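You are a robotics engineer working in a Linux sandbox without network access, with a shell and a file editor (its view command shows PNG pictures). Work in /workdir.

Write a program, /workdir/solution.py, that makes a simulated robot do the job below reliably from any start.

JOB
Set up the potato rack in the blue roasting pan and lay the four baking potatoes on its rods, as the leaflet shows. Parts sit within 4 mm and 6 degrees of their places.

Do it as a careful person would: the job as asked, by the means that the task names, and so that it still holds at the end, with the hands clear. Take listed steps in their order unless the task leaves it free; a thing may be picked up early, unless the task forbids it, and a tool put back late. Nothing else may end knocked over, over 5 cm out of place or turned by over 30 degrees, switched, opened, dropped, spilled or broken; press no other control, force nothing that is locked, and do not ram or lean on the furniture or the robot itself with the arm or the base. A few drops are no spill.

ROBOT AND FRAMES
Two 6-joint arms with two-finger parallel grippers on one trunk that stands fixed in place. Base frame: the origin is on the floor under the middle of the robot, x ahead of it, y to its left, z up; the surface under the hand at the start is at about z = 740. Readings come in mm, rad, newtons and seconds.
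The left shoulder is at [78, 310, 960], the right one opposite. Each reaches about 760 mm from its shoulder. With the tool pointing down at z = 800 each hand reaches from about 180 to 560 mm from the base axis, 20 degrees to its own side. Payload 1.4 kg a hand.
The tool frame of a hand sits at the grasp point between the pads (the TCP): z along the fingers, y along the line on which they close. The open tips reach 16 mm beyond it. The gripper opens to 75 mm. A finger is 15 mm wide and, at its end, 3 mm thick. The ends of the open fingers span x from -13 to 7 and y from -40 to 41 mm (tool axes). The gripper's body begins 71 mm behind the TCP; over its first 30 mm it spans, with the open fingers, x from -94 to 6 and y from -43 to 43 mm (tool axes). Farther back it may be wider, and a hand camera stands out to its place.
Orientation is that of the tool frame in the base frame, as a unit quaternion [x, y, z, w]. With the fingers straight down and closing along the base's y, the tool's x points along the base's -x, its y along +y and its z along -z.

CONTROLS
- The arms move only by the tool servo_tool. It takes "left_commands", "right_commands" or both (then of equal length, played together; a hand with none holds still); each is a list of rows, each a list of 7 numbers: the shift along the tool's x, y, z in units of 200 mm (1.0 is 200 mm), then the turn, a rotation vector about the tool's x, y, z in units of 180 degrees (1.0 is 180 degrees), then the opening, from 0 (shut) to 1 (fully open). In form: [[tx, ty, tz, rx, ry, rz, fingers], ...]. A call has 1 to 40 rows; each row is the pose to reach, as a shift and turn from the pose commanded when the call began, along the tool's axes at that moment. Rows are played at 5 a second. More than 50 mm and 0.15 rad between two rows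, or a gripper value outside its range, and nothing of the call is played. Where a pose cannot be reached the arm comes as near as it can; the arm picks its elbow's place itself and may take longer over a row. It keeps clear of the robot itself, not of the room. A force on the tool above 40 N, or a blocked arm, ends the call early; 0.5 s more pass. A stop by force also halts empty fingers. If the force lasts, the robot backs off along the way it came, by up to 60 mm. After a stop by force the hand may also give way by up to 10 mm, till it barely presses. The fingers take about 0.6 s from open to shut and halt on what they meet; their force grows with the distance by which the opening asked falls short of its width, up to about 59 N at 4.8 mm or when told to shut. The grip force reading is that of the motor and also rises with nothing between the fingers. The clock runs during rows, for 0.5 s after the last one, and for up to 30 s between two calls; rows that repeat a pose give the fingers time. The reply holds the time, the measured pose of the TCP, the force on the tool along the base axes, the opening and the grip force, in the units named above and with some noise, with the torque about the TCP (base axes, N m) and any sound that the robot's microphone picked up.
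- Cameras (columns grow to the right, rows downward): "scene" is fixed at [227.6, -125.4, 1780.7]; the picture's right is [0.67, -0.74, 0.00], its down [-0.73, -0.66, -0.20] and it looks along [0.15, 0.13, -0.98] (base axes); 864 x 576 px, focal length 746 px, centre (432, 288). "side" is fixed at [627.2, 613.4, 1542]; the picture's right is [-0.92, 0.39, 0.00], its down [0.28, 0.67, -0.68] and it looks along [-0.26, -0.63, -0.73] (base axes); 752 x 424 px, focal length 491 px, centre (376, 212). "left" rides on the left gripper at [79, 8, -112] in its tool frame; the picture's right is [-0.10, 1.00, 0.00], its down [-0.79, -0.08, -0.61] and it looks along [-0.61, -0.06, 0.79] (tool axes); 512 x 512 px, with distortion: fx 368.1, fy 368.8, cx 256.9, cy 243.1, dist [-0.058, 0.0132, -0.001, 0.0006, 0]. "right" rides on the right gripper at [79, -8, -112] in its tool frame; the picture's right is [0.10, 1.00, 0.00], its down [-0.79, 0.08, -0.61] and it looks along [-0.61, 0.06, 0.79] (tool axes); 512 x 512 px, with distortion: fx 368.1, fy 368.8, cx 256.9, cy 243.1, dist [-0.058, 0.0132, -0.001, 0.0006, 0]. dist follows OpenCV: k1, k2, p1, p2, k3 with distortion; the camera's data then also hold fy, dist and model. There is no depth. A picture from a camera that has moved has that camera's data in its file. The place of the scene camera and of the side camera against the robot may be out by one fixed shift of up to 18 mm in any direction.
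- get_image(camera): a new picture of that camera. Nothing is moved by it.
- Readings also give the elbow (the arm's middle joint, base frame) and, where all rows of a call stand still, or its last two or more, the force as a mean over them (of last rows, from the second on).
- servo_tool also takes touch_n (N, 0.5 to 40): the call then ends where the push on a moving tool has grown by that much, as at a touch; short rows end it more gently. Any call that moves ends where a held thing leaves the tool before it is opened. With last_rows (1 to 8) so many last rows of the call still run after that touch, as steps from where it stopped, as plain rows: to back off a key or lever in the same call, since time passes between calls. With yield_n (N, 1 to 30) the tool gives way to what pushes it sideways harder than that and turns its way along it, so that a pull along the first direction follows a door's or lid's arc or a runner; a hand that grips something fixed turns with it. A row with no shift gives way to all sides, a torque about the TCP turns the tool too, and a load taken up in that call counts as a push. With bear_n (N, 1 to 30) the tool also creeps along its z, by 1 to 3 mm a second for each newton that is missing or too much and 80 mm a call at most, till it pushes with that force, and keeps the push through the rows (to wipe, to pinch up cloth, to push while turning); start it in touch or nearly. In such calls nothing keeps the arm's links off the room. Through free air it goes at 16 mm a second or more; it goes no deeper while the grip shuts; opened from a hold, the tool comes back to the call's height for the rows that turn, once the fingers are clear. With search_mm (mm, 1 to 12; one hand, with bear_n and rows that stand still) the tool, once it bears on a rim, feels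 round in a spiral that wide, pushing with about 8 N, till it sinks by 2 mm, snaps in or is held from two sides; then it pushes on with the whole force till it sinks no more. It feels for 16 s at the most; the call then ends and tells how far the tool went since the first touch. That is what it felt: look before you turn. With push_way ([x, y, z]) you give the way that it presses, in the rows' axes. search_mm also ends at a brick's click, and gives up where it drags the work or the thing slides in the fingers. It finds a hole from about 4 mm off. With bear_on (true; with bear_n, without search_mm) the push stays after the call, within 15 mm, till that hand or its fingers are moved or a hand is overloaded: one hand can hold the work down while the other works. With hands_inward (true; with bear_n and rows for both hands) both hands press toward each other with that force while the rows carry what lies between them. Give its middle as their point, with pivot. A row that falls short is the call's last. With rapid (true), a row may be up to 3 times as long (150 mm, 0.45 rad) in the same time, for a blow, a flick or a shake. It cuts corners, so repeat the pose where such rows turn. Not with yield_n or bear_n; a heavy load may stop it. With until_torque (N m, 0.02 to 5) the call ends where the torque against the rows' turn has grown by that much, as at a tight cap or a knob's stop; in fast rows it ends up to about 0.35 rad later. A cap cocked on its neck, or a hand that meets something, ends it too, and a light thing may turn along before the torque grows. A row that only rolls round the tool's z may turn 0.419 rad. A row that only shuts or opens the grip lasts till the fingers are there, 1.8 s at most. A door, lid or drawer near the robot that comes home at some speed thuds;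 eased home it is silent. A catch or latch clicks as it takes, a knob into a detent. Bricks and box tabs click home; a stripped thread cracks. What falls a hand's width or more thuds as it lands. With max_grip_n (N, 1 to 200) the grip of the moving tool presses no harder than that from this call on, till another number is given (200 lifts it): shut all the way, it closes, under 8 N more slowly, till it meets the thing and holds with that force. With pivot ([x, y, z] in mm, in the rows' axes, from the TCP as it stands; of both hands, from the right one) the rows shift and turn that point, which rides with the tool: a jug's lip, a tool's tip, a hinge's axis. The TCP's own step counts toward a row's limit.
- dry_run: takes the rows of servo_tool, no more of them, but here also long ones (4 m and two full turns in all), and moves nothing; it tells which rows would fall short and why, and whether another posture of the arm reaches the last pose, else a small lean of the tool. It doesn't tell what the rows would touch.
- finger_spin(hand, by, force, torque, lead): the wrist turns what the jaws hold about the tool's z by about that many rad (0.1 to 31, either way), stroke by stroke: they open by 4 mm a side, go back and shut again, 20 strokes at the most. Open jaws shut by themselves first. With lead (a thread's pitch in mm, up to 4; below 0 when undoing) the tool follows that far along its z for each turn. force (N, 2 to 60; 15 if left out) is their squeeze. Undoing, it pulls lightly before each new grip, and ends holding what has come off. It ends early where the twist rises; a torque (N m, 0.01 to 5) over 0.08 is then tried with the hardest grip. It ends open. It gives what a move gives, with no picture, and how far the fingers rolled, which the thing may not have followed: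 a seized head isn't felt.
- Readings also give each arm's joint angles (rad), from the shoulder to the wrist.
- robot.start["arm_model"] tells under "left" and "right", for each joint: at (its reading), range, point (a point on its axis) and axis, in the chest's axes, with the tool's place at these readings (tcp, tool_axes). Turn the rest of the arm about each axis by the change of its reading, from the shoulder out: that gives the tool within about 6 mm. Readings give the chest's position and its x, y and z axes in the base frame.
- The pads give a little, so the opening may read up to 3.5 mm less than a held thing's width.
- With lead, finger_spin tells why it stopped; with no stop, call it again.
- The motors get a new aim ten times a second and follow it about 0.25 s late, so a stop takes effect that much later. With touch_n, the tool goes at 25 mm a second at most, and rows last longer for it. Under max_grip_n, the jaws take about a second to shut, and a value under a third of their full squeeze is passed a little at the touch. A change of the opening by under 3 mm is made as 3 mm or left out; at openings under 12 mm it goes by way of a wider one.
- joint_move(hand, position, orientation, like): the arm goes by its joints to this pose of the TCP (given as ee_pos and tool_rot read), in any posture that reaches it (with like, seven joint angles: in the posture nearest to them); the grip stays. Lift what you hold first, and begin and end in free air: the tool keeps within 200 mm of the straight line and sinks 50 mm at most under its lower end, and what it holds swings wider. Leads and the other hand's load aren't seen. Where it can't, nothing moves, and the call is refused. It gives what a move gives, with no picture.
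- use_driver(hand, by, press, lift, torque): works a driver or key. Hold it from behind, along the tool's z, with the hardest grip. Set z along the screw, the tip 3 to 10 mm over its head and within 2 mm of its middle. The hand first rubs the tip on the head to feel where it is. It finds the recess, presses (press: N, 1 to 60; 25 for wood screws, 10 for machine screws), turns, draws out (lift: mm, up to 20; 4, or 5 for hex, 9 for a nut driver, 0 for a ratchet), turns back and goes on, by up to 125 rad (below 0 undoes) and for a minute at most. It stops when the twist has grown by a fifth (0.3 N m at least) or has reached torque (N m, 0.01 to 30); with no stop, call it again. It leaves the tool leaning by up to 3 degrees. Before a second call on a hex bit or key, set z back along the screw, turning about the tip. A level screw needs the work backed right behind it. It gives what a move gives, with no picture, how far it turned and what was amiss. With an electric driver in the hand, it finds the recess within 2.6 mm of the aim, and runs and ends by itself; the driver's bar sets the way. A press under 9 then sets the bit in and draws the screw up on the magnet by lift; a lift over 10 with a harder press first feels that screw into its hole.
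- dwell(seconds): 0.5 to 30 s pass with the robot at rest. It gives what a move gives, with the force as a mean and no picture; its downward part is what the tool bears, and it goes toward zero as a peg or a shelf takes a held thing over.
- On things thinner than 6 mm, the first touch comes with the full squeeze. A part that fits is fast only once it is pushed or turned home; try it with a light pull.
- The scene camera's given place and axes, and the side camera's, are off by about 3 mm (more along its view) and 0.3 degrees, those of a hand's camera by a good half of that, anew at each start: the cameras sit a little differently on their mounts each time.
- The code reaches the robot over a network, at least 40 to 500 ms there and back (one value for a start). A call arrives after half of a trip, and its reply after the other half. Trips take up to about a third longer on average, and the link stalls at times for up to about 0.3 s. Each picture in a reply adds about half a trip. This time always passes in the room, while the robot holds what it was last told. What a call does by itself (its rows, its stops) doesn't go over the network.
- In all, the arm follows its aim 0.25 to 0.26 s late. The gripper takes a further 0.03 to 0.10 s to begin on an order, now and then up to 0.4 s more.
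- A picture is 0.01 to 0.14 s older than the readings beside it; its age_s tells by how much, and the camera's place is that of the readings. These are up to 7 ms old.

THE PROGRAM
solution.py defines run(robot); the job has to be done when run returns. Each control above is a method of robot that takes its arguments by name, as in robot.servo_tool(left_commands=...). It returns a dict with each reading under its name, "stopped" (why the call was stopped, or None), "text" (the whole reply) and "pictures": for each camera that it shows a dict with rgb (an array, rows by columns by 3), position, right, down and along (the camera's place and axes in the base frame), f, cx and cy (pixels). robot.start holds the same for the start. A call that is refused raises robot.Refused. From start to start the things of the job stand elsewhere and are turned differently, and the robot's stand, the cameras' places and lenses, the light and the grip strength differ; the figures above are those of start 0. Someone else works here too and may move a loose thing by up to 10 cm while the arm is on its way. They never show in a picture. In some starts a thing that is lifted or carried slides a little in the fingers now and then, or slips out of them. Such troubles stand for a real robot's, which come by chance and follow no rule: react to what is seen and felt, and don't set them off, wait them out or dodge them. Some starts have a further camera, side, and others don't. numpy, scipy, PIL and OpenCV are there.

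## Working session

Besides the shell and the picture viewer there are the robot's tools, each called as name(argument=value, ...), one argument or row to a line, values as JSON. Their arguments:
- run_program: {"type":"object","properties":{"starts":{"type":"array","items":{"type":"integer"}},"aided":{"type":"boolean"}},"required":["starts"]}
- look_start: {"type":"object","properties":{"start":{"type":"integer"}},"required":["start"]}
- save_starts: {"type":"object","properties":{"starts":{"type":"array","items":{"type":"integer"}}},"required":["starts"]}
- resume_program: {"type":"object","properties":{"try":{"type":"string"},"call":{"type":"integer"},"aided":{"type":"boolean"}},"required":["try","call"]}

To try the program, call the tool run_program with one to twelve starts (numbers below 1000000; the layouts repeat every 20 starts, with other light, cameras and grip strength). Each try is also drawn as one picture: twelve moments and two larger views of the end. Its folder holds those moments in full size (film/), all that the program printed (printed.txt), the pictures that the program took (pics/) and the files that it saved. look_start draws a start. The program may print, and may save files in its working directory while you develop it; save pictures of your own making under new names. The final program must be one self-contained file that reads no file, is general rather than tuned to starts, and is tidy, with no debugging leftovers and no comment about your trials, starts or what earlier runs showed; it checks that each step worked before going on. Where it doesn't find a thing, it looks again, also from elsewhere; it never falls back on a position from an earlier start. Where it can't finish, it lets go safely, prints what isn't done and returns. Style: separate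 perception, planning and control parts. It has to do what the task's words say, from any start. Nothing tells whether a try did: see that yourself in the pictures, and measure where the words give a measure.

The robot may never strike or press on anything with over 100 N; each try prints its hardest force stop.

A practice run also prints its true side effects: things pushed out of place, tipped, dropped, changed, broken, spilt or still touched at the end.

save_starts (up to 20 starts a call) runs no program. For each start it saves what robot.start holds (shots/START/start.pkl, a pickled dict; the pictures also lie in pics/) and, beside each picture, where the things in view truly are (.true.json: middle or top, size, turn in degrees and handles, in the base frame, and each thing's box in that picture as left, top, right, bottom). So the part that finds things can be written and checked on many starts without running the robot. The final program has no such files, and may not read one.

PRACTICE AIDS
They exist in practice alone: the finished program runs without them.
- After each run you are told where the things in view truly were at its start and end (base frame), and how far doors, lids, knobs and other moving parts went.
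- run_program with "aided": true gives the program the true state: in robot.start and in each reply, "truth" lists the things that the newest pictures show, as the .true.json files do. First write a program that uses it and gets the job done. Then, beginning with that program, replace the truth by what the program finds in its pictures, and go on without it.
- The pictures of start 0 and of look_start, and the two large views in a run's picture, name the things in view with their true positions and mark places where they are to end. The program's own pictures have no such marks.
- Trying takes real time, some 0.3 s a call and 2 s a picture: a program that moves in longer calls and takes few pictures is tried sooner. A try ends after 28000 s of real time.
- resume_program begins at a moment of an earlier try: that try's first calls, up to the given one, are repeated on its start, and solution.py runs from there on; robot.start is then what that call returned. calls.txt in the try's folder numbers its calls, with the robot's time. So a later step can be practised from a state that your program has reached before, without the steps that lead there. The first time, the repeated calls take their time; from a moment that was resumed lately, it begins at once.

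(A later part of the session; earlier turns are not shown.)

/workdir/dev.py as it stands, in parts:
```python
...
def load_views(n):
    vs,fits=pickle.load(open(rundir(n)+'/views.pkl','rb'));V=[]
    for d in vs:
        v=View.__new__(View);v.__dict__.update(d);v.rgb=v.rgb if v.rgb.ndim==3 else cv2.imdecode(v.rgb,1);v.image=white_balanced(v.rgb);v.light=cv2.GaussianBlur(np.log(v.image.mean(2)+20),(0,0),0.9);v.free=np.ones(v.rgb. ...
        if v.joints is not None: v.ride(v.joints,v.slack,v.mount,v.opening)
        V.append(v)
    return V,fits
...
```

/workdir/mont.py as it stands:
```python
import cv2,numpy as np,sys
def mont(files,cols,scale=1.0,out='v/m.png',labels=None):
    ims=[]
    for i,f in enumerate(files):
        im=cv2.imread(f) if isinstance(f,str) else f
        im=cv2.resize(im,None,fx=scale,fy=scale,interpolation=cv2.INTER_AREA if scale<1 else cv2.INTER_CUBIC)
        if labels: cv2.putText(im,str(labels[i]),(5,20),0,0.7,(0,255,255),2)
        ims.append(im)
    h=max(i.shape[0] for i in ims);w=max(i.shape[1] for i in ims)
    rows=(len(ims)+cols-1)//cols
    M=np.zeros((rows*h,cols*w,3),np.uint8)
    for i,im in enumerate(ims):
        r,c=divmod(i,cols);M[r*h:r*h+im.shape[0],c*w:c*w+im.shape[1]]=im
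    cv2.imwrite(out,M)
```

run_program(
  starts=[60,61,62,63,64,65,66,67,68,69],
  aided=true,
)

```text
start 60: the program ran to its end; ended at 679 s after 392 calls; force stops 0; side effects: none; picture: runs/033_start60/film.png
truly, at the start (base frame, mm): roasting pan middle [535.0, -57.0, 754.0], turned -91.0 degrees; notched plate middle [350.0, -19.0, 772.0], turned -103.0 degrees; notched plate middle [396.0, -30.0, 772.0], turned -103.0 degrees; rack rod middle [490.0, -260.0, 762.0], turned -16.0 degrees; rack rod middle [481.0, -291.0, 762.0], turned -16.0 degrees; rack rod middle [472.0, -323.0, 762.0], turned -16.0 degrees; rack rod middle [464.0, -355.0, 762.0], turned -16.0 degrees; baking potato middle [434.0, 140.0, 760.0], turned -6.0 degrees; baking potato middle [436.0, 238.0, 760.0], turned 175.0 degrees; baking potato middle [561.0, 150.0, 760.0], turned -178.0 degrees; baking potato middle [560.0, 228.0, 760.0], turned 7.0 degrees; spacer sleeve middle [380.0, -530.0, 761.0], turned -90.0 degrees; spacer sleeve middle [380.0, -600.0, 761.0], turned -90.0 degrees; ricing disc middle [480.0, -500.0, 761.0], turned -90.0 degrees; disc rest middle [480.0, -500.0, 750.0], turned -90.0 degrees; press plunger middle [480.0, -600.0, 797.0], turned -90.0 degrees
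truly, at the end (base frame, mm): roasting pan middle [535.0, -57.0, 754.0], turned -91.0 degrees; notched plate middle [536.0, 53.0, 770.0], turned -1.0 degrees; notched plate middle [532.0, -167.0, 770.0], turned 179.0 degrees; rack rod middle [513.0, -57.0, 788.0], turned 89.0 degrees; rack rod middle [478.0, -56.0, 788.0], turned 89.0 degrees; rack rod middle [589.0, -58.0, 788.0], turned 89.0 degrees; rack rod middle [555.0, -57.0, 788.0], turned 89.0 degrees; baking potato middle [573.0, -5.0, 809.0], turned 90.0 degrees; baking potato middle [571.0, -110.0, 809.0], turned 90.0 degrees; baking potato middle [496.0, -109.0, 808.0], turned 91.0 degrees; baking potato middle [497.0, -6.0, 808.0], turned -89.0 degrees; spacer sleeve middle [380.0, -530.0, 761.0], turned -90.0 degrees; spacer sleeve middle [380.0, -600.0, 761.0], turned -90.0 degrees; ricing disc middle [480.0, -500.0, 761.0], turned -90.0 degrees; disc rest middle [480.0, -500.0, 750.0], turned -90.0 degrees; rod rest middle [477.0, -308.0, 751.0], turned -106.0 degrees
The job is done.
FINAL -1,0,1/1/3 -1,1,1/1/2 0,-1,0/2/2 -1,-2,0/2/3

start 61: the program ran to its end; ended at 561 s after 342 calls; force stops 0; side effects: none; picture: runs/033_start61/film.png
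truly, at the start (base frame, mm): roasting pan middle [585.0, 0.0, 754.0], turned -90.0 degrees; notched plate middle [394.0, 27.0, 772.0], turned -80.0 degrees; notched plate middle [441.0, 35.0, 772.0], turned -80.0 degrees; rack rod middle [490.0, -190.0, 762.0], turned 11.0 degrees; rack rod middle [496.0, -223.0, 762.0], turned 11.0 degrees; rack rod middle [502.0, -255.0, 762.0], turned 11.0 degrees; rack rod middle [508.0, -287.0, 762.0], turned 11.0 degrees; baking potato middle [484.0, 190.0, 760.0], turned -6.0 degrees; baking potato middle [486.0, 288.0, 760.0], turned 175.0 degrees; baking potato middle [611.0, 200.0, 760.0], turned -178.0 degrees; baking potato middle [610.0, 278.0, 760.0], turned 7.0 degrees; spacer sleeve middle [430.0, -480.0, 761.0], turned -90.0 degrees; spacer sleeve middle [430.0, -550.0, 761.0], turned -90.0 degrees; ricing disc middle [530.0, -450.0, 761.0], turned -90.0 degrees; disc rest middle [530.0, -450.0, 750.0], turned -90.0 degrees; press plunger middle [530.0, -550.0, 797.0], turned -90.0 degrees
truly, at the end (base frame, mm): roasting pan middle [585.0, 0.0, 754.0], turned -90.0 degrees; notched plate middle [584.0, 110.0, 770.0], turned 0.0 degrees; notched plate middle [584.0, -110.0, 770.0], turned 180.0 degrees; rack rod middle [564.0, -2.0, 788.0], turned 90.0 degrees; rack rod middle [528.0, 0.0, 788.0], turned 90.0 degrees; rack rod middle [640.0, 0.0, 788.0], turned 90.0 degrees; rack rod middle [605.0, 0.0, 788.0], turned 90.0 degrees; baking potato middle [622.0, -51.0, 808.0], turned -89.0 degrees; baking potato middle [623.0, 50.0, 808.0], turned 93.0 degrees; baking potato middle [546.0, -51.0, 808.0], turned 91.0 degrees; baking potato middle [546.0, 51.0, 808.0], turned -88.0 degrees; spacer sleeve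 middle [430.0, -480.0, 761.0], turned -90.0 degrees; spacer sleeve middle [430.0, -550.0, 761.0], turned -90.0 degrees; ricing disc middle [530.0, -450.0, 761.0], turned -90.0 degrees; disc rest middle [530.0, -450.0, 750.0], turned -90.0 degrees; press plunger middle [530.0, -550.0, 797.0], turned -90.0 degrees
The job is done.
FINAL -1,1,0/1/3 0,-2,0/3/1 -1,1,0/1/3 -1,-1,0/2/1

start 62: the program ran to its end; ended at 546 s after 370 calls; force stops 0; side effects: none; picture: runs/033_start62/film.png
truly, at the start (base frame, mm): roasting pan middle [567.0, -14.0, 754.0], turned -91.0 degrees; notched plate middle [373.0, 32.0, 772.0], turned -93.0 degrees; notched plate middle [421.0, 30.0, 772.0], turned -93.0 degrees; rack rod middle [518.0, -225.0, 762.0], turned 4.0 degrees; rack rod middle [521.0, -258.0, 762.0], turned 4.0 degrees; rack rod middle [523.0, -291.0, 762.0], turned 4.0 degrees; rack rod middle [525.0, -324.0, 762.0], turned 4.0 degrees; baking potato middle [484.0, 190.0, 760.0], turned -6.0 degrees; baking potato middle [486.0, 288.0, 760.0], turned 175.0 degrees; baking potato middle [611.0, 200.0, 760.0], turned -178.0 degrees; baking potato middle [610.0, 278.0, 760.0], turned 7.0 degrees; spacer sleeve middle [430.0, -480.0, 761.0], turned -90.0 degrees; spacer sleeve middle [430.0, -550.0, 761.0], turned -90.0 degrees; ricing disc middle [530.0, -450.0, 761.0], turned -90.0 degrees; disc rest middle [530.0, -450.0, 750.0], turned -90.0 degrees; press plunger middle [530.0, -550.0, 797.0], turned -90.0 degrees
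truly, at the end (base frame, mm): roasting pan middle [567.0, -14.0, 754.0], turned -91.0 degrees; notched plate middle [569.0, 96.0, 770.0], turned -1.0 degrees; notched plate middle [564.0, -124.0, 770.0], turned 179.0 degrees; rack rod middle [545.0, -15.0, 788.0], turned 89.0 degrees; rack rod middle [511.0, -14.0, 788.0], turned 89.0 degrees; rack rod middle [622.0, -16.0, 788.0], turned 89.0 degrees; rack rod middle [587.0, -16.0, 788.0], turned 89.0 degrees; baking potato middle [528.0, -65.0, 808.0], turned 90.0 degrees; baking potato middle [603.0, -69.0, 808.0], turned 91.0 degrees; baking potato middle [606.0, 37.0, 808.0], turned 90.0 degrees; baking potato middle [529.0, 38.0, 808.0], turned -89.0 degrees; spacer sleeve middle [430.0, -480.0, 761.0], turned -90.0 degrees; spacer sleeve middle [430.0, -550.0, 761.0], turned -90.0 degrees; ricing disc middle [530.0, -450.0, 761.0], turned -90.0 degrees; disc rest middle [530.0, -450.0, 750.0], turned -90.0 degrees; press plunger middle [530.0, -550.0, 797.0], turned -90.0 degrees
Trouble with the potatoes: the potato doesn't come down between the rods
Trouble with the potatoes: the left arm can't reach there
The job is done.
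FINAL -1,-2,0/2/3 0,0,0/1/2 0,0,0/1/3 -1,-1,0/2/3

start 63: the program ran to its end; ended at 513 s after 364 calls; force stops 0; side effects: none; picture: runs/033_start63/film.png
truly, at the start (base frame, mm): roasting pan middle [535.0, 0.0, 754.0], turned -90.0 degrees; notched plate middle [331.0, -12.0, 772.0], turned -96.0 degrees; notched plate middle [379.0, -18.0, 772.0], turned -96.0 degrees; rack rod middle [453.0, -218.0, 762.0], turned -8.0 degrees; rack rod middle [448.0, -251.0, 762.0], turned -8.0 degrees; rack rod middle [443.0, -284.0, 762.0], turned -8.0 degrees; rack rod middle [438.0, -316.0, 762.0], turned -8.0 degrees; baking potato middle [434.0, 190.0, 760.0], turned -6.0 degrees; baking potato middle [436.0, 288.0, 760.0], turned 175.0 degrees; baking potato middle [561.0, 200.0, 760.0], turned -178.0 degrees; baking potato middle [560.0, 278.0, 760.0], turned 7.0 degrees; plate holder middle [355.0, -15.0, 749.0], turned -96.0 degrees; rod rest middle [445.0, -268.0, 751.0], turned -98.0 degrees; spacer sleeve middle [380.0, -480.0, 761.0], turned -90.0 degrees; ricing disc middle [480.0, -450.0, 761.0], turned -90.0 degrees; disc rest middle [480.0, -450.0, 750.0], turned -90.0 degrees
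truly, at the end (base frame, mm): roasting pan middle [535.0, 0.0, 754.0], turned -90.0 degrees; notched plate middle [534.0, 110.0, 770.0], turned 0.0 degrees; notched plate middle [534.0, -110.0, 770.0], turned 180.0 degrees; rack rod middle [512.0, 1.0, 788.0], turned 90.0 degrees; rack rod middle [478.0, -1.0, 788.0], turned 90.0 degrees; rack rod middle [589.0, 0.0, 788.0], turned 90.0 degrees; rack rod middle [555.0, 0.0, 788.0], turned 90.0 degrees; baking potato middle [495.0, -53.0, 809.0], turned -88.0 degrees; baking potato middle [573.0, 50.0, 808.0], turned 92.0 degrees; baking potato middle [573.0, -54.0, 808.0], turned 92.0 degrees; baking potato middle [496.0, 51.0, 809.0], turned -88.0 degrees; spacer sleeve middle [380.0, -480.0, 761.0], turned -90.0 degrees; spacer sleeve middle [380.0, -550.0, 761.0], turned -90.0 degrees; ricing disc middle [480.0, -450.0, 761.0], turned -90.0 degrees; disc rest middle [480.0, -450.0, 750.0], turned -90.0 degrees; press plunger middle [480.0, -550.0, 797.0], turned -90.0 degrees
The job is done.
FINAL 0,-2,0/2/2 0,-2,0/2/2 -2,-1,1/2/3 -1,-1,1/2/4

start 64: the program ran to its end; ended at 609 s after 405 calls; force stops 0; side effects: none; picture: runs/033_start64/film.png
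truly, at the start (base frame, mm): roasting pan middle [564.0, -57.0, 754.0], turned -93.0 degrees; notched plate middle [390.0, -11.0, 772.0], turned -92.0 degrees; notched plate middle [438.0, -13.0, 772.0], turned -92.0 degrees; rack rod middle [539.0, -283.0, 762.0], turned -12.0 degrees; rack rod middle [532.0, -315.0, 762.0], turned -12.0 degrees; rack rod middle [525.0, -347.0, 762.0], turned -12.0 degrees; rack rod middle [518.0, -380.0, 762.0], turned -12.0 degrees; baking potato middle [484.0, 140.0, 760.0], turned -6.0 degrees; baking potato middle [486.0, 238.0, 760.0], turned 175.0 degrees; baking potato middle [611.0, 150.0, 760.0], turned -178.0 degrees; baking potato middle [610.0, 228.0, 760.0], turned 7.0 degrees; spacer sleeve middle [430.0, -530.0, 761.0], turned -90.0 degrees; spacer sleeve middle [430.0, -600.0, 761.0], turned -90.0 degrees; ricing disc middle [530.0, -500.0, 761.0], turned -90.0 degrees; disc rest middle [530.0, -500.0, 750.0], turned -90.0 degrees; press plunger middle [530.0, -600.0, 797.0], turned -90.0 degrees
truly, at the end (base frame, mm): roasting pan middle [564.0, -57.0, 754.0], turned -93.0 degrees; notched plate middle [569.0, 53.0, 770.0], turned -3.0 degrees; notched plate middle [558.0, -167.0, 770.0], turned 177.0 degrees; rack rod middle [543.0, -57.0, 788.0], turned 87.0 degrees; rack rod middle [508.0, -54.0, 788.0], turned 87.0 degrees; rack rod middle [619.0, -58.0, 788.0], turned 87.0 degrees; rack rod middle [585.0, -58.0, 788.0], turned 87.0 degrees; baking potato middle [606.0, -8.0, 808.0], turned 87.0 degrees; baking potato middle [600.0, -112.0, 808.0], turned 89.0 degrees; baking potato middle [524.0, -110.0, 808.0], turned 88.0 degrees; baking potato middle [528.0, -4.0, 808.0], turned -89.0 degrees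; spacer sleeve middle [430.0, -530.0, 761.0], turned -90.0 degrees; spacer sleeve middle [430.0, -600.0, 761.0], turned -90.0 degrees; ricing disc middle [530.0, -500.0, 761.0], turned -90.0 degrees; disc rest middle [530.0, -500.0, 750.0], turned -90.0 degrees; rod rest middle [528.0, -332.0, 751.0], turned -102.0 degrees
The job is done.
FINAL 1,-1,0/2/2 1,-1,0/0/2 1,-3,0/1/2 -1,-1,0/4/1

start 65: the program ran to its end; ended at 788 s after 493 calls; force stops 0; side effects: none; picture: runs/033_start65/film.png
truly, at the start (base frame, mm): roasting pan middle [585.0, -50.0, 754.0], turned -90.0 degrees; notched plate middle [370.0, -16.0, 772.0], turned -89.0 degrees; notched plate middle [418.0, -16.0, 772.0], turned -89.0 degrees; rack rod middle [490.0, -261.0, 762.0], turned -2.0 degrees; rack rod middle [489.0, -294.0, 762.0], turned -2.0 degrees; rack rod middle [487.0, -327.0, 762.0], turned -2.0 degrees; rack rod middle [486.0, -360.0, 762.0], turned -2.0 degrees; baking potato middle [484.0, 140.0, 760.0], turned -6.0 degrees; baking potato middle [486.0, 238.0, 760.0], turned 175.0 degrees; baking potato middle [611.0, 150.0, 760.0], turned -178.0 degrees; baking potato middle [610.0, 228.0, 760.0], turned 7.0 degrees; spacer sleeve middle [430.0, -530.0, 761.0], turned -90.0 degrees; spacer sleeve middle [430.0, -600.0, 761.0], turned -90.0 degrees; ricing disc middle [530.0, -500.0, 761.0], turned -90.0 degrees; disc rest middle [530.0, -500.0, 750.0], turned -90.0 degrees; rod rest middle [488.0, -311.0, 751.0], turned -92.0 degrees
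truly, at the end (base frame, mm): roasting pan middle [585.0, -50.0, 754.0], turned -90.0 degrees; notched plate middle [584.0, 60.0, 770.0], turned 0.0 degrees; notched plate middle [584.0, -160.0, 770.0], turned 180.0 degrees; rack rod middle [563.0, -50.0, 788.0], turned 90.0 degrees; rack rod middle [529.0, -50.0, 788.0], turned 90.0 degrees; rack rod middle [640.0, -49.0, 788.0], turned 90.0 degrees; rack rod middle [605.0, -50.0, 788.0], turned 90.0 degrees; baking potato middle [624.0, 2.0, 808.0], turned 88.0 degrees; baking potato middle [624.0, -104.0, 808.0], turned 90.0 degrees; baking potato middle [546.0, -102.0, 808.0], turned 91.0 degrees; baking potato middle [546.0, 1.0, 808.0], turned -88.0 degrees; spacer sleeve middle [430.0, -530.0, 761.0], turned -90.0 degrees; spacer sleeve middle [430.0, -600.0, 761.0], turned -90.0 degrees; rod rest middle [488.0, -311.0, 751.0], turned -92.0 degrees; ricing disc middle [530.0, -500.0, 761.0], turned -90.0 degrees; disc rest middle [530.0, -500.0, 750.0], turned -90.0 degrees
Trouble with the potatoes: 0 not on the rods, 1 lying askew
Trouble with the potatoes: 0 not on the rods, 1 lying askew
Trouble with the potatoes: 0 not on the rods, 1 lying askew
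Trouble with the potatoes: 0 not on the rods, 1 lying askew
Trouble with the potatoes: 0 not on the rods, 1 lying askew
Trouble with the potatoes: 0 not on the rods, 1 lying askew
Trouble with the potatoes: 0 not on the rods, 1 lying askew
Trouble with the potatoes: 0 not on the rods, 1 lying askew
Trouble with the potatoes: 0 not on the rods, 1 lying askew
Trouble with the potatoes: 0 not on the rods, 1 lying askew
Trouble with the potatoes: 0 not on the rods, 1 lying askew
Trouble with the potatoes: 0 not on the rods, 1 lying askew
Not done: the potatoes.
FINAL 1,-2,0/0/3 1,0,0/-2/6 -1,0,0/1/3 -1,-1,0/2/3

start 66: the program ran to its end; ended at 455 s after 297 calls; force stops 0; side effects: none; picture: runs/033_start66/film.png
truly, at the start (base frame, mm): roasting pan middle [523.0, -8.0, 754.0], turned -88.0 degrees; notched plate middle [329.0, -19.0, 772.0], turned -92.0 degrees; notched plate middle [377.0, -21.0, 772.0], turned -92.0 degrees; rack rod middle [500.0, -204.0, 762.0], turned 2.0 degrees; rack rod middle [501.0, -237.0, 762.0], turned 2.0 degrees; rack rod middle [502.0, -270.0, 762.0], turned 2.0 degrees; rack rod middle [504.0, -303.0, 762.0], turned 2.0 degrees; baking potato middle [434.0, 190.0, 760.0], turned -6.0 degrees; baking potato middle [436.0, 288.0, 760.0], turned 175.0 degrees; baking potato middle [561.0, 200.0, 760.0], turned -178.0 degrees; baking potato middle [560.0, 278.0, 760.0], turned 7.0 degrees; plate holder middle [353.0, -20.0, 749.0], turned -92.0 degrees; rod rest middle [502.0, -254.0, 751.0], turned -88.0 degrees; spacer sleeve middle [380.0, -480.0, 761.0], turned -90.0 degrees; ricing disc middle [480.0, -450.0, 761.0], turned -90.0 degrees; disc rest middle [480.0, -450.0, 750.0], turned -90.0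 degrees
truly, at the end (base frame, mm): roasting pan middle [523.0, -8.0, 754.0], turned -88.0 degrees; notched plate middle [518.0, 102.0, 770.0], turned 2.0 degrees; notched plate middle [525.0, -118.0, 770.0], turned -178.0 degrees; rack rod middle [500.0, -8.0, 788.0], turned 92.0 degrees; rack rod middle [466.0, -10.0, 788.0], turned 92.0 degrees; rack rod middle [577.0, -6.0, 788.0], turned 92.0 degrees; rack rod middle [542.0, -8.0, 788.0], turned 92.0 degrees; baking potato middle [486.0, -62.0, 808.0], turned 93.0 degrees; baking potato middle [563.0, -61.0, 808.0], turned 95.0 degrees; baking potato middle [559.0, 43.0, 808.0], turned 94.0 degrees; baking potato middle [482.0, 41.0, 809.0], turned -85.0 degrees; spacer sleeve middle [380.0, -480.0, 761.0], turned -90.0 degrees; spacer sleeve middle [380.0, -550.0, 761.0], turned -90.0 degrees; ricing disc middle [480.0, -450.0, 761.0], turned -90.0 degrees; disc rest middle [480.0, -450.0, 750.0], turned -90.0 degrees; press plunger middle [480.0, -550.0, 797.0], turned -90.0 degrees
The job is done.
FINAL 0,-2,0/3/2 0,-2,0/2/2 -1,-1,0/1/1 -1,-2,1/3/3

start 67: the program ran to its end; ended at 805 s after 486 calls; force stops 0; side effects: none; picture: runs/033_start67/film.png
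truly, at the start (base frame, mm): roasting pan middle [574.0, -107.0, 754.0], turned -94.0 degrees; notched plate middle [384.0, -150.0, 772.0], turned -85.0 degrees; notched plate middle [432.0, -146.0, 772.0], turned -85.0 degrees; rack rod middle [517.0, -319.0, 762.0], turned -3.0 degrees; rack rod middle [516.0, -352.0, 762.0], turned -3.0 degrees; rack rod middle [514.0, -384.0, 762.0], turned -3.0 degrees; rack rod middle [512.0, -417.0, 762.0], turned -3.0 degrees; baking potato middle [484.0, 90.0, 760.0], turned -6.0 degrees; baking potato middle [486.0, 188.0, 760.0], turned 175.0 degrees; baking potato middle [611.0, 100.0, 760.0], turned -178.0 degrees; baking potato middle [610.0, 178.0, 760.0], turned 7.0 degrees; spacer sleeve middle [430.0, -580.0, 761.0], turned -90.0 degrees; spacer sleeve middle [430.0, -650.0, 761.0], turned -90.0 degrees; ricing disc middle [530.0, -550.0, 761.0], turned -90.0 degrees; disc rest middle [530.0, -550.0, 750.0], turned -90.0 degrees; rod rest middle [515.0, -369.0, 751.0], turned -93.0 degrees
truly, at the end (base frame, mm): roasting pan middle [574.0, -107.0, 754.0], turned -94.0 degrees; notched plate middle [581.0, 2.0, 770.0], turned -4.0 degrees; notched plate middle [565.0, -217.0, 770.0], turned 176.0 degrees; rack rod middle [553.0, -106.0, 788.0], turned 86.0 degrees; rack rod middle [518.0, -103.0, 788.0], turned 86.0 degrees; rack rod middle [629.0, -110.0, 788.0], turned 86.0 degrees; rack rod middle [594.0, -108.0, 788.0], turned 86.0 degrees; baking potato middle [615.0, -58.0, 808.0], turned 86.0 degrees; baking potato middle [608.0, -163.0, 808.0], turned 87.0 degrees; baking potato middle [532.0, -159.0, 808.0], turned 86.0 degrees; baking potato middle [538.0, -52.0, 808.0], turned -92.0 degrees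; spacer sleeve middle [430.0, -580.0, 761.0], turned -90.0 degrees; rod rest middle [514.0, -370.0, 751.0], turned -93.0 degrees; spacer sleeve middle [430.0, -650.0, 761.0], turned -90.0 degrees; ricing disc middle [530.0, -550.0, 761.0], turned -90.0 degrees; disc rest middle [530.0, -550.0, 750.0], turned -90.0 degrees
The job is done.
FINAL 0,-2,0/1/3 0,0,0/0/3 0,-3,0/0/4 -2,0,0/2/2

start 68: the program ran to its end; ended at 536 s after 348 calls; force stops 0; side effects: none; picture: runs/033_start68/film.png
truly, at the start (base frame, mm): roasting pan middle [575.0, 46.0, 754.0], turned -90.0 degrees; notched plate middle [399.0, 46.0, 772.0], turned -98.0 degrees; notched plate middle [446.0, 40.0, 772.0], turned -98.0 degrees; rack rod middle [489.0, -138.0, 762.0], turned 11.0 degrees; rack rod middle [495.0, -170.0, 762.0], turned 11.0 degrees; rack rod middle [502.0, -203.0, 762.0], turned 11.0 degrees; rack rod middle [508.0, -235.0, 762.0], turned 11.0 degrees; baking potato middle [484.0, 240.0, 760.0], turned -6.0 degrees; baking potato middle [486.0, 338.0, 760.0], turned 175.0 degrees; baking potato middle [611.0, 250.0, 760.0], turned -178.0 degrees; baking potato middle [610.0, 328.0, 760.0], turned 7.0 degrees; spacer sleeve middle [430.0, -430.0, 761.0], turned -90.0 degrees; spacer sleeve middle [430.0, -500.0, 761.0], turned -90.0 degrees; ricing disc middle [530.0, -400.0, 761.0], turned -90.0 degrees; press plunger middle [530.0, -500.0, 797.0], turned -90.0 degrees; disc rest middle [530.0, -400.0, 750.0], turned -90.0 degrees
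truly, at the end (base frame, mm): roasting pan middle [575.0, 46.0, 754.0], turned -90.0 degrees; notched plate middle [574.0, 156.0, 770.0], turned 0.0 degrees; notched plate middle [574.0, -64.0, 770.0], turned -180.0 degrees; rack rod middle [553.0, 46.0, 788.0], turned 90.0 degrees; rack rod middle [518.0, 46.0, 788.0], turned 90.0 degrees; rack rod middle [630.0, 46.0, 788.0], turned 90.0 degrees; rack rod middle [595.0, 45.0, 788.0], turned 90.0 degrees; baking potato middle [535.0, -4.0, 808.0], turned -89.0 degrees; baking potato middle [613.0, 99.0, 809.0], turned 92.0 degrees; baking potato middle [614.0, -8.0, 808.0], turned 93.0 degrees; baking potato middle [535.0, 99.0, 808.0], turned -88.0 degrees; spacer sleeve middle [430.0, -430.0, 761.0], turned -90.0 degrees; spacer sleeve middle [430.0, -500.0, 761.0], turned -90.0 degrees; ricing disc middle [530.0, -400.0, 761.0], turned -90.0 degrees; press plunger middle [530.0, -500.0, 797.0], turned -90.0 degrees; disc rest middle [530.0, -400.0, 750.0], turned -90.0 degrees
The job is done.
FINAL 1,-2,0/3/2 0,1,1/2/1 -2,2,0/1/2 -2,1,0/2/1

start 69: the program ran to its end; ended at 548 s after 392 calls; force stops 0; side effects: none; picture: runs/033_start69/film.png
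truly, at the start (base frame, mm): roasting pan middle [585.0, 50.0, 754.0], turned -90.0 degrees; notched plate middle [395.0, -10.0, 772.0], turned -102.0 degrees; notched plate middle [442.0, -20.0, 772.0], turned -102.0 degrees; rack rod middle [497.0, -172.0, 762.0], turned 11.0 degrees; rack rod middle [503.0, -204.0, 762.0], turned 11.0 degrees; rack rod middle [509.0, -237.0, 762.0], turned 11.0 degrees; rack rod middle [516.0, -269.0, 762.0], turned 11.0 degrees; baking potato middle [484.0, 240.0, 760.0], turned -6.0 degrees; baking potato middle [486.0, 338.0, 760.0], turned 175.0 degrees; baking potato middle [611.0, 250.0, 760.0], turned -178.0 degrees; baking potato middle [610.0, 328.0, 760.0], turned 7.0 degrees; spacer sleeve middle [430.0, -430.0, 761.0], turned -90.0 degrees; spacer sleeve middle [430.0, -500.0, 761.0], turned -90.0 degrees; ricing disc middle [530.0, -400.0, 761.0], turned -90.0 degrees; press plunger middle [530.0, -500.0, 797.0], turned -90.0 degrees; disc rest middle [530.0, -400.0, 750.0], turned -90.0 degrees
truly, at the end (base frame, mm): roasting pan middle [585.0, 50.0, 754.0], turned -90.0 degrees; notched plate middle [584.0, 160.0, 770.0], turned 0.0 degrees; notched plate middle [585.0, -60.0, 770.0], turned 180.0 degrees; rack rod middle [563.0, 49.0, 788.0], turned 90.0 degrees; rack rod middle [529.0, 49.0, 788.0], turned 90.0 degrees; rack rod middle [640.0, 50.0, 788.0], turned 90.0 degrees; rack rod middle [605.0, 50.0, 788.0], turned 90.0 degrees; baking potato middle [546.0, 102.0, 809.0], turned -88.0 degrees; baking potato middle [624.0, -4.0, 808.0], turned 93.0 degrees; baking potato middle [623.0, 102.0, 808.0], turned 92.0 degrees; baking potato middle [545.0, -3.0, 808.0], turned -87.0 degrees; spacer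 sleeve middle [430.0, -430.0, 761.0], turned -90.0 degrees; spacer sleeve middle [430.0, -500.0, 761.0], turned -90.0 degrees; ricing disc middle [530.0, -400.0, 761.0], turned -90.0 degrees; press plunger middle [530.0, -500.0, 797.0], turned -90.0 degrees; disc rest middle [530.0, -400.0, 750.0], turned -90.0 degrees
Trouble with the potatoes: the potato doesn't come down between the rods
The job is done.
FINAL 1,-2,0/3/2 0,0,0/2/2 -2,-1,0/3/1 -1,0,1/2/3
```

```bash
cd /workdir && grep -v "^   fit" runs/033_start65/log.txt | grep -E "MOVE|laid|settled|TROUBLE|sunk \[|aligned.*\[.*\]$" | tail -n +1 | cut -c1-190 | awk '/MOVE/{f=1} f' | head -90
```

```text
MOVE right 1 (38, 52) pitch 50 roll 0 cost 2.1
aligned 1 47 [-0.04  0.44 -2.18 -0.14  0.55  0.24]
sunk [ 0.05 -0.48 -0.54  0.08 -0.57 -0.24]
settled [-1.12 -1.14 -0.84 -3.35 -2.09 -1.13] ('TRUE', [1.0, 0.0, 0.0], -1, 5)
laid 69 (38, 52) [-4.77 -1.33 -2.39] [ 3.3   1.12 -0.41] False ('TRUE', [1.0, 0.0, 0.0], -1, 5)
MOVE left 2 (-38, 52) pitch 32 roll 0 cost 0.2
aligned 0 57 [ 1.18  0.73 -2.39  0.28 -0.46 -0.28]
sunk [-1.1  -0.56  0.33 -0.29  0.47  0.28]
settled [-1.11  0.03 -0.28  0.76  2.67  0.92] ('TRUE', [-1.0, -1.0, 0.0], 2, 0)
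laid 77 (-38, 52) [0.65 1.81 1.69] [ 0.64  0.65 -0.84] True ('TRUE', [-1.0, -1.0, 0.0], 2, 0)
MOVE right 2 (38, -52) pitch 32 roll 0 cost 0.7
aligned 0 56 [-0.43  0.02 -2.33 -0.31  0.81 -0.39]
sunk [ 0.92 -2.4   2.31 -0.35 -0.96  0.36]
aligned 2 57 [ 0.09 -0.73 -0.07 -0.67  0.4   0.19]
sunk [ 0.41 -1.3   1.23  0.42 -0.46 -0.2 ]
aligned 1 58 [-0.25  0.51  0.78  0.09  0.47  0.7 ]
sunk [ 0.35 -1.24  1.19 -0.28 -0.51 -0.72]
settled [-0.05 -1.37 -1.69 -1.45 -1.81 -0.68] ('TRUE', [1.0, -2.0, 0.0], 0, 3)
laid 90 (38, 52) [-5.81 -1.84 -3.61] [ 2.99  0.59 -0.79] False ('TRUE', [1.0, 0.0, 0.0], -2, 6)
laid 90 (38, -52) [-3.19 -1.2   0.24] [ 3.12 -1.34 -1.54] True ('TRUE', [1.0, -2.0, 0.0], 0, 3)
MOVE left 3 (-38, -52) pitch 38 roll 0 cost 1.2
aligned 0 57 [ 1.04 -0.33 -0.86 -0.29 -0.85  0.35]
sunk [-1.14  0.22  0.25  0.26  0.87 -0.35]
settled [ 0.25 -0.12 -1.18  2.25  6.    0.16] ('TRUE', [-1.0, 0.0, 0.0], 1, 3)
laid 98 (-38, -52) [2.65 4.37 0.59] [ 1.41  0.48 -0.89] True ('TRUE', [-1.0, 0.0, 0.0], 1, 3)
MOVE left 0 (-38, 52) pitch 50 roll 0 cost 1.5
aligned 2 51 [ 0.01  0.13 -1.81 -0.51  0.05  0.11]
sunk [ 0.18  0.42  1.02  0.84 -0.19 -0.09]
settled [-0.47 -0.78  0.43  2.49  2.73  0.36] ('TRUE', [-1.0, -1.0, 0.0], 2, 3)
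laid 108 (-38, 52) [1.09 3.78 0.82] [-0.31 -0.55 -0.78] True ('TRUE', [-1.0, -1.0, 0.0], 2, 3)
laid 108 (-38, -52) [2.62 4.16 0.91] [ 0.12  0.55 -0.85] True ('TRUE', [-1.0, 0.0, 0.0], 1, 3)
laid 109 (-38, 52) [1.63 4.55 1.  ] [-0.25 -0.81 -1.33] True ('TRUE', [-1.0, -1.0, 0.0], 2, 3)
laid 109 (-38, -52) [2.72 3.6  1.1 ] [-1.16  0.12 -1.26] True ('TRUE', [-1.0, 0.0, 0.0], 1, 3)
laid 110 (38, 52) [-6.87 -1.92 -3.3 ] [1.99 3.46 0.93] False ('TRUE', [1.0, 0.0, 0.0], -2, 6)
laid 110 (38, -52) [-3.75 -0.75 -0.28] [ 1.93 -0.02  0.7 ] True ('TRUE', [1.0, -2.0, 0.0], 0, 3)
TROUBLE the potatoes 0 not on the rods, 1 lying askew 111
laid 111 (-38, 52) [1.28 4.48 1.33] [ 0.2  -0.11 -1.66] True ('TRUE', [-1.0, -1.0, 0.0], 2, 3)
laid 111 (-38, -52) [2.77 4.04 1.06] [-0.13  0.62 -0.97] True ('TRUE', [-1.0, 0.0, 0.0], 1, 3)
laid 112 (38, 52) [-6.27 -2.31 -3.63] [1.82 1.95 1.35] False ('TRUE', [1.0, 0.0, 0.0], -2, 6)
laid 112 (38, -52) [-3.5  -1.26 -0.04] [ 1.28 -0.56  0.7 ] True ('TRUE', [1.0, -2.0, 0.0], 0, 3)
TROUBLE the potatoes 0 not on the rods, 1 lying askew 113
laid 113 (-38, 52) [1.57 4.52 1.34] [ 0.46 -0.07 -1.46] True ('TRUE', [-1.0, -1.0, 0.0], 2, 3)
laid 113 (-38, -52) [2.28 4.   1.14] [ 0.26  0.45 -0.8 ] True ('TRUE', [-1.0, 0.0, 0.0], 1, 3)
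laid 114 (38, 52) [-5.96 -2.23 -3.59] [0.88 2.18 1.95] False ('TRUE', [1.0, 0.0, 0.0], -2, 6)
laid 114 (38, -52) [-3.48 -1.1  -0.37] [ 0.88 -0.39  1.09] True ('TRUE', [1.0, -2.0, 0.0], 0, 3)
TROUBLE the potatoes 0 not on the rods, 1 lying askew 115
laid 115 (-38, 52) [1.31 4.39 1.26] [ 0.3  -0.1  -1.56] True ('TRUE', [-1.0, -1.0, 0.0], 2, 3)
laid 115 (-38, -52) [2.5  3.99 1.09] [-0.16  0.62 -0.7 ] True ('TRUE', [-1.0, 0.0, 0.0], 1, 3)
laid 116 (38, 52) [-5.61 -1.94 -3.95] [1.59 0.08 0.5 ] False ('TRUE', [1.0, 0.0, 0.0], -2, 6)
laid 116 (38, -52) [-3.47 -1.39  0.33] [ 1.89 -1.23 -0.37] True ('TRUE', [1.0, -2.0, 0.0], 0, 3)
TROUBLE the potatoes 0 not on the rods, 1 lying askew 117
laid 117 (-38, 52) [1.11 4.44 1.28] [ 0.21 -0.19 -1.74] True ('TRUE', [-1.0, -1.0, 0.0], 2, 3)
laid 117 (-38, -52) [2.89 3.85 1.25] [-0.5   0.52 -0.82] True ('TRUE', [-1.0, 0.0, 0.0], 1, 3)
laid 118 (38, 52) [-6.48 -2.49 -3.41] [1.84 2.72 1.62] False ('TRUE', [1.0, 0.0, 0.0], -2, 6)
laid 118 (38, -52) [-3.57 -1.19 -0.06] [ 1.24 -0.4   0.83] True ('TRUE', [1.0, -2.0, 0.0], 0, 3)
TROUBLE the potatoes 0 not on the rods, 1 lying askew 119
laid 119 (-38, 52) [1.55 4.67 1.35] [ 0.33 -0.17 -1.68] True ('TRUE', [-1.0, -1.0, 0.0], 2, 3)
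laid 119 (-38, -52) [2.63 3.93 1.05] [-0.25  0.5  -0.82] True ('TRUE', [-1.0, 0.0, 0.0], 1, 3)
laid 120 (38, 52) [-6.29 -2.34 -3.88] [1.79 2.21 2.3 ] False ('TRUE', [1.0, 0.0, 0.0], -2, 6)
laid 120 (38, -52) [-3.42 -1.39 -0.22] [ 1.06 -0.35  1.25] True ('TRUE', [1.0, -2.0, 0.0], 0, 3)
TROUBLE the potatoes 0 not on the rods, 1 lying askew 121
laid 121 (-38, 52) [1.36 4.36 1.3 ] [ 0.45 -0.03 -1.67] True ('TRUE', [-1.0, -1.0, 0.0], 2, 3)
laid 121 (-38, -52) [2.37 3.96 1.07] [ 0.    0.51 -0.74] True ('TRUE', [-1.0, 0.0, 0.0], 1, 3)
laid 122 (38, 52) [-5.82 -2.14 -3.69] [0.5  2.34 2.62] False ('TRUE', [1.0, 0.0, 0.0], -2, 6)
laid 122 (38, -52) [-3.38 -1.06 -0.1 ] [ 0.81 -0.06  1.73] True ('TRUE', [1.0, -2.0, 0.0], 0, 3)
TROUBLE the potatoes 0 not on the rods, 1 lying askew 123
laid 123 (-38, 52) [1.53 4.53 1.3 ] [ 0.33 -0.11 -1.78] True ('TRUE', [-1.0, -1.0, 0.0], 2, 3)
laid 123 (-38, -52) [2.56 4.06 0.88] [-0.14  0.52 -0.95] True ('TRUE', [-1.0, 0.0, 0.0], 1, 3)
laid 124 (38, 52) [-6.14 -2.26 -3.72] [0.67 2.06 2.53] False ('TRUE', [1.0, 0.0, 0.0], -2, 6)
laid 124 (38, -52) [-3.48 -1.26 -0.22] [ 0.43 -0.26  1.53] True ('TRUE', [1.0, -2.0, 0.0], 0, 3)
TROUBLE the potatoes 0 not on the rods, 1 lying askew 125
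laid 125 (-38, 52) [1.7  4.43 1.35] [ 0.5   0.04 -1.71] True ('TRUE', [-1.0, -1.0, 0.0], 2, 3)
laid 125 (-38, -52) [2.42 4.11 0.99] [ 0.06  0.57 -0.88] True ('TRUE', [-1.0, 0.0, 0.0], 1, 3)
laid 126 (38, 52) [-5.4  -1.88 -4.05] [ 1.35 -0.25  0.72] False ('TRUE', [1.0, 0.0, 0.0], -2, 6)
laid 126 (38, -52) [-3.5  -1.54  0.54] [ 1.82 -1.22 -0.27] True ('TRUE', [1.0, -2.0, 0.0], 0, 3)
TROUBLE the potatoes 0 not on the rods, 1 lying askew 127
laid 127 (-38, 52) [1.53 4.37 1.21] [ 0.38 -0.   -1.72] True ('TRUE', [-1.0, -1.0, 0.0], 2, 3)
laid 127 (-38, -52) [2.44 4.11 0.95] [-0.06  0.6  -0.81] True ('TRUE', [-1.0, 0.0, 0.0], 1, 3)
laid 128 (38, 52) [-6.3  -2.23 -3.53] [1.04 2.65 1.94] False ('TRUE', [1.0, 0.0, 0.0], -2, 6)
laid 128 (38, -52) [-3.59 -1.15 -0.11] [ 0.94 -0.15  1.01] True ('TRUE', [1.0, -2.0, 0.0], 0, 3)
TROUBLE the potatoes 0 not on the rods, 1 lying askew 129
laid 129 (-38, 52) [1.25 5.53 0.94] [2.19 1.17 0.54] True ('TRUE', [-1.0, -1.0, 0.0], 2, 3)
laid 129 (-38, -52) [ 2.63  3.63 -0.01] [0.51 0.75 0.42] True ('TRUE', [-1.0, 0.0, 0.0], 1, 3)
laid 130 (38, 52) [-5.86 -2.29 -3.67] [0.47 2.04 2.47] False ('TRUE', [1.0, 0.0, 0.0], -2, 6)
laid 130 (38, -52) [-3.73 -1.25  0.05] [ 0.94 -0.32  1.24] True ('TRUE', [1.0, -2.0, 0.0], 0, 3)
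TROUBLE the potatoes 0 not on the rods, 1 lying askew 131
laid 131 (-38, 52) [1.36 4.68 1.3 ] [-0.25 -0.53 -0.95] True ('TRUE', [-1.0, -1.0, 0.0], 2, 3)
laid 131 (-38, -52) [2.94 3.66 1.45] [-0.83  0.57 -0.23] True ('TRUE', [-1.0, 0.0, 0.0], 1, 3)
laid 132 (38, 52) [-5.65 -2.12 -4.05] [1.36 0.32 1.14] False ('TRUE', [1.0, 0.0, 0.0], -2, 6)
laid 132 (38, -52) [-3.58 -1.54  0.26] [ 1.66 -1.1  -0.02] True ('TRUE', [1.0, -2.0, 0.0], 0, 3)
```

```bash
cd /workdir && cat rt1.py | head -40; cat sim.py | head -40; grep -v "^   fit" runs/033_start65/log.txt | grep -E "MOVE|chi" | cut -c1-200; grep -v "^   fit" runs/033_start62/log.txt | grep -E "MOVE|laid|settled|TROUBLE|sunk \[|aligned.*\[.*\]$" | cut -c1-150 | awk '/MOVE/{f=1} f' | head -50
```

```text
from dev import *
import sim
F=sim.Fake(9);st=Station(F)
pan=flat_pose(585,50,740,0)
place=Workplace(st.calibration,st.room,dict(pan=pan,holder=flat_pose(418,-15,740,-12),rest=flat_pose(506,-220,740,11),potatoes=[]));st.place=place
place.plates.append(-1);place.stored[PLATE]=[]
T=pan@from_twist(np.r_[-250.2,-52.55,2.62,np.array([-77.28,-49.74,55.47])*DEG])@shift(*-PLATE.middle);place.loose=[T];place.refresh()
arm=st.arms['right'];sp=SetPlate(st,'left')
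way=plan_grip(arm.plan,place.solids(),[T,T@pose(rot_z(180))],sp.pinches(),(66,58,50));G=way[0]@way[1]@shift(0,0,-50)
arm.plan.opening=66;q=arm.plan.angles(G,0.02);print(G.round(2),q/DEG,arm.plan.clearance(q))
q0=arm.plan.angles(pose(DOWN,(280,-440,960)));print(arm.plan.route(q0,G))
# kinematic stand-in, only to catch coding errors
import pickle,numpy as np,lib
from lib import *
class Fake:
    class Refused(Exception): pass
    def __init__(s,i):
        s.start=pickle.load(open(f'shots/{i}/start.pkl','rb'));s.ch={h:Chain(s.start,h) for h in HANDS};s.r=dict(s.start)
        s.q={h:np.array(s.start[h+'_joint angles'])[Chain.JOINTS] for h in HANDS}
        s.m={h:inv(s.ch[h].forward(s.q[h]))@View(h,s.start['pictures'][h]).given for h in HANDS}
    def servo_tool(s,**kw):
        for h in HANDS:
            if h+'_commands' in kw:
                T0=s.ch[h].forward(s.q[h]);P=np.eye(4)
                for r in kw[h+'_commands']:
                    D=from_twist(np.r_[np.array(r[:3])*200,np.array(r[3:6])*np.pi]);d=to_twist(inv(P)@D);assert norm(d[:3])<50 and norm(d[3:])<.15;P=D
                    s.q[h]=s.ch[h].inverse(T0@D,s.q[h])
                q=np.zeros(7);q[Chain.JOINTS]=s.q[h];s.r.update({h+'_joint angles':q,h+'_ee_pos':(T0@D)[:3,3],h+'_gripper_width':r[6]*75})
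        return dict(s.r,stopped=None,text='')
    def get_image(s,camera):
        p=dict(s.start['pictures'][camera])
        if camera in HANDS:
            T=s.ch[camera].forward(s.q[camera])@s.m[camera];p.update(position=T[:3,3],right=T[:3,0],down=T[:3,1],along=T[:3,2])
        return dict(pictures={camera:p},stopped=None,text='')
chi [0.64 0.68 0.76 0.72 0.57 1.17 1.   1.15 1.7  1.29] pan [582.39 -54.82 739.17   0.     0.    -0.78] [([585.0, -50.0, 754.0], -90.0, 0)]
MOVE right 1 (38, 52) pitch 50 roll 0 cost 2.1
MOVE left 2 (-38, 52) pitch 32 roll 0 cost 0.2
MOVE right 2 (38, -52) pitch 32 roll 0 cost 0.7
MOVE left 3 (-38, -52) pitch 38 roll 0 cost 1.2
MOVE left 0 (-38, 52) pitch 50 roll 0 cost 1.5
MOVE left 3 (38, -52) pitch 44 roll 0 cost 2.1
aligned 0 48 [ 0.87  0.06 -2.69  0.42 -1.22 -0.54]
sunk [-1.09 -0.56  1.86 -0.56  1.32  0.64]
settled [-1.14  0.32  0.38 -1.48  6.69  0.54] ('TRUE', [-1.0, -2.4, 0.0], 2, 3)
laid 67 (38, -52) [-1.69  5.11  0.34] [ 0.6  -1.46 -0.8 ] True ('TRUE', [-1.0, -2.4, 0.0], 2, 3)
MOVE left 2 (38, 52) pitch 32 roll 0 cost 0.9
aligned 1 57 [-1.37 -0.44 -2.69  0.57 -0.49  0.07]
sunk [ 0.93 -0.65  0.38 -0.66  0.52 -0.07]
settled [ 0.18 -0.15 -0.76  0.82  0.96  0.19] ('TRUE', [0.1, -0.3, 0.0], 1, 2)
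laid 76 (38, 52) [-0.1  -0.54  0.77] [ 2.22  0.39 -0.65] True ('TRUE', [0.1, -0.3, 0.0], 1, 2)
laid 76 (38, -52) [-1.74  5.05  0.17] [ 1.42 -1.85 -1.38] True ('TRUE', [-1.0, -2.4, 0.0], 2, 3)
MOVE right 1 (-38, -52) pitch 50 roll 0 cost 1.1
aligned 1 77 [ 1.07 -0.06  0.36 -0.72  0.81 -0.06]
sunk [-1.11  0.24  1.11  0.71 -0.83  0.08]
settled [-1.65  0.41  1.02  2.14  1.84  0.76] ('TRUE', [-1.1, 0.3, 1.0], 1, 2)
laid 85 (-38, -52) [1.61 2.5  0.71] [ 0.79  0.25 -0.15] True ('TRUE', [-1.1, 0.3, 1.0], 1, 2)
MOVE left 0 (-38, 52) pitch 38 roll 0 cost 0.5
aligned 1 58 [-0.21 -0.14 -0.28 -1.12  1.48 -0.78]
sunk [ 0.42  1.11  3.45  1.48 -1.62  0.72]
aligned 0 53 [-1.1   0.4   0.23 -0.3   0.45  0.43]
sunk [ 1.73  1.5   4.07  0.88 -0.7  -0.36]
aligned 1 53 [ 0.01  0.44  0.8  -0.49  0.14  0.48]
sunk [ 1.05  2.51  3.89  1.27 -0.46 -0.45]
aligned 0 52 [-0.47  0.31 -0.68 -0.16  0.06 -0.03]
sunk [ 1.19  1.78  3.24  0.86 -0.35  0.04]
aligned 1 51 [ 0.28 -0.04  0.12 -0.46  0.49 -0.04]
sunk [ 0.7   2.65  3.83  1.16 -0.8   0.01]
TROUBLE the potatoes the potato doesn't come down between the rods 99
aligned 0 33 [-0.13 -0.35 -0.15 -0.08  0.63  0.03]
sunk [ 0.04  0.28  1.67  0.07 -0.63 -0.05]
settled [-0.2  -0.28  1.5   1.45  2.64  0.9 ] ('TRUE', [-0.9, -0.7, 0.0], 2, 3)
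TROUBLE the potatoes the left arm can't reach there 103
laid 103 (-38, 52) [1.88 3.09 0.47] [-1.01 -0.5   0.32] True ('TRUE', [-0.9, -0.7, 0.0], 2, 3)
laid 103 (-38, -52) [0.76 3.22 0.51] [ 0.88  0.13 -0.98] True ('TRUE', [-0.1, 0.3, 0.0], 1, 3)
laid 104 (38, 52) [-1.2  -1.26  1.47] [2.24 3.48 0.54] True ('TRUE', [0.1, -0.3, 0.0], 1, 2)
laid 104 (38, -52) [-2.09  5.08 -0.72] [ 0.64 -0.59 -0.05] True ('TRUE', [-1.0, -2.4, 0.0], 2, 3)
```

```bash
cd /workdir && grep -v "^   fit" runs/033_start62/log.txt | awk '/MOVE left 0/{f=1} f' | cut -c1-130 | head -52; python3 - <<'E'
from dev import *
V,F=load_views((33,62))
E
```

```text
MOVE left 0 (-38, 52) pitch 38 roll 0 cost 0.5
potato 86 True [-0.29 -0.75  0.37 -0.19  0.09  0.02]
potato 87 True [-0.75  0.4  -0.01 -0.1  -0.1   0.26]
potato 88 True [-1.74  0.17 -0.66 -0.2   0.5  -0.06]
potato 89 True [ 0.47 -0.03 -0.02 -0.03 -0.27  0.05]
rack seen 89 194 0.9 [-1.48 -1.1  -0.77 -0.04  0.06 -0.16]
potato 90 True [ 0.12  0.07  0.   -0.02 -0.05  0.11]
rack seen 90 64 0.79 [-0.56 -0.24 -0.18  0.07  0.05  0.03]
potato 91 True [-1.27  0.58  2.47  0.22 -2.49  0.59]
rack seen 91 216 0.82 [ 0.55  0.56 -0.08 -0.16  0.07 -0.11]
potato 92 True [-0.16  0.03  0.47  0.16 -0.57 -0.01]
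rack seen 92 202 0.77 [-0.37 -0.81  0.77  0.11 -0.04  0.  ]
aligned 1 58 [-0.21 -0.14 -0.28 -1.12  1.48 -0.78]
sunk [ 0.42  1.11  3.45  1.48 -1.62  0.72]
potato 93 True [-0.16 -0.09  0.18  0.08 -0.47 -0.13]
rack seen 93 202 0.78 [-0.18 -0.07 -0.26 -0.03 -0.01 -0.06]
aligned 0 53 [-1.1   0.4   0.23 -0.3   0.45  0.43]
sunk [ 1.73  1.5   4.07  0.88 -0.7  -0.36]
potato 94 True [ 0.04  0.01 -0.27  0.02  0.15  0.08]
rack seen 94 199 0.77 [ 0.18 -0.02  1.03  0.02  0.05 -0.06]
potato 95 True [-0.05  0.03  0.25 -0.08 -0.28  0.01]
rack seen 95 202 0.79 [ 0.19 -0.01 -0.5  -0.06  0.    0.  ]
aligned 1 53 [ 0.01  0.44  0.8  -0.49  0.14  0.48]
sunk [ 1.05  2.51  3.89  1.27 -0.46 -0.45]
potato 96 True [ 0.19 -0.01 -0.62  0.2  -0.08  0.06]
rack seen 96 207 0.8 [-0.16  0.11  0.03 -0.03  0.05  0.03]
aligned 0 52 [-0.47  0.31 -0.68 -0.16  0.06 -0.03]
sunk [ 1.19  1.78  3.24  0.86 -0.35  0.04]
potato 97 True [-0.14 -0.06  0.33 -0.02 -0.67 -0.1 ]
rack seen 97 214 0.85 [ 0.53  0.67  0.52 -0.11  0.06 -0.05]
potato 98 True [ 0.05  0.06  0.05  0.16 -0.12  0.13]
rack seen 98 207 0.81 [-0.04 -0.04 -0.42 -0.04  0.03  0.11]
aligned 1 51 [ 0.28 -0.04  0.12 -0.46  0.49 -0.04]
sunk [ 0.7   2.65  3.83  1.16 -0.8   0.01]
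TROUBLE the potatoes the potato doesn't come down between the rods 99
potato 99 True [ 1.91 -0.71 -3.88  4.39  1.7   2.45]
rack seen 99 178 0.92 [-0.98 -1.26 -0.79 -0.01 -0.05 -0.04]
potato 100 True [-0.06  0.18 -0.67  0.02  0.96  0.26]
rack seen 100 63 0.88 [-0.11  0.    0.77  0.02  0.08 -0.08]
potato 101 True [ 0.64 -0.11  0.19 -0.26 -0.62  0.09]
rack seen 101 218 0.89 [ 0.62  0.37 -1.03 -0.14  0.1   0.11]
aligned 0 33 [-0.13 -0.35 -0.15 -0.08  0.63  0.03]
sunk [ 0.04  0.28  1.67  0.07 -0.63 -0.05]
potato 102 True [ 0.11 -0.32 -0.16  0.19  1.06  0.23]
settled [-0.2  -0.28  1.5   1.45  2.64  0.9 ] ('TRUE', [-0.9, -0.7, 0.0], 2, 3)
TROUBLE the potatoes the left arm can't reach there 103
rack seen 103 96 0.9 [-0.33  0.71  0.2  -0.01  0.06 -0.21]
potato 103 True [ 0.74 -0.77 -1.13  0.44  0.44 -0.42]
laid 103 (-38, 52) [1.88 3.09 0.47] [-1.01 -0.5   0.32] True ('TRUE', [-0.9, -0.7, 0.0], 2, 3)
potato 103 True [-0.08 -0.11 -0.84 -0.84  0.71 -0.23]
laid 103 (-38, -52) [0.76 3.22 0.51] [ 0.88  0.13 -0.98] True ('TRUE', [-0.1, 0.3, 0.0], 1, 3)
rack seen 104 36 0.97 [ 2.71 -0.57 -2.46 -0.02  0.02 -0.13]
```

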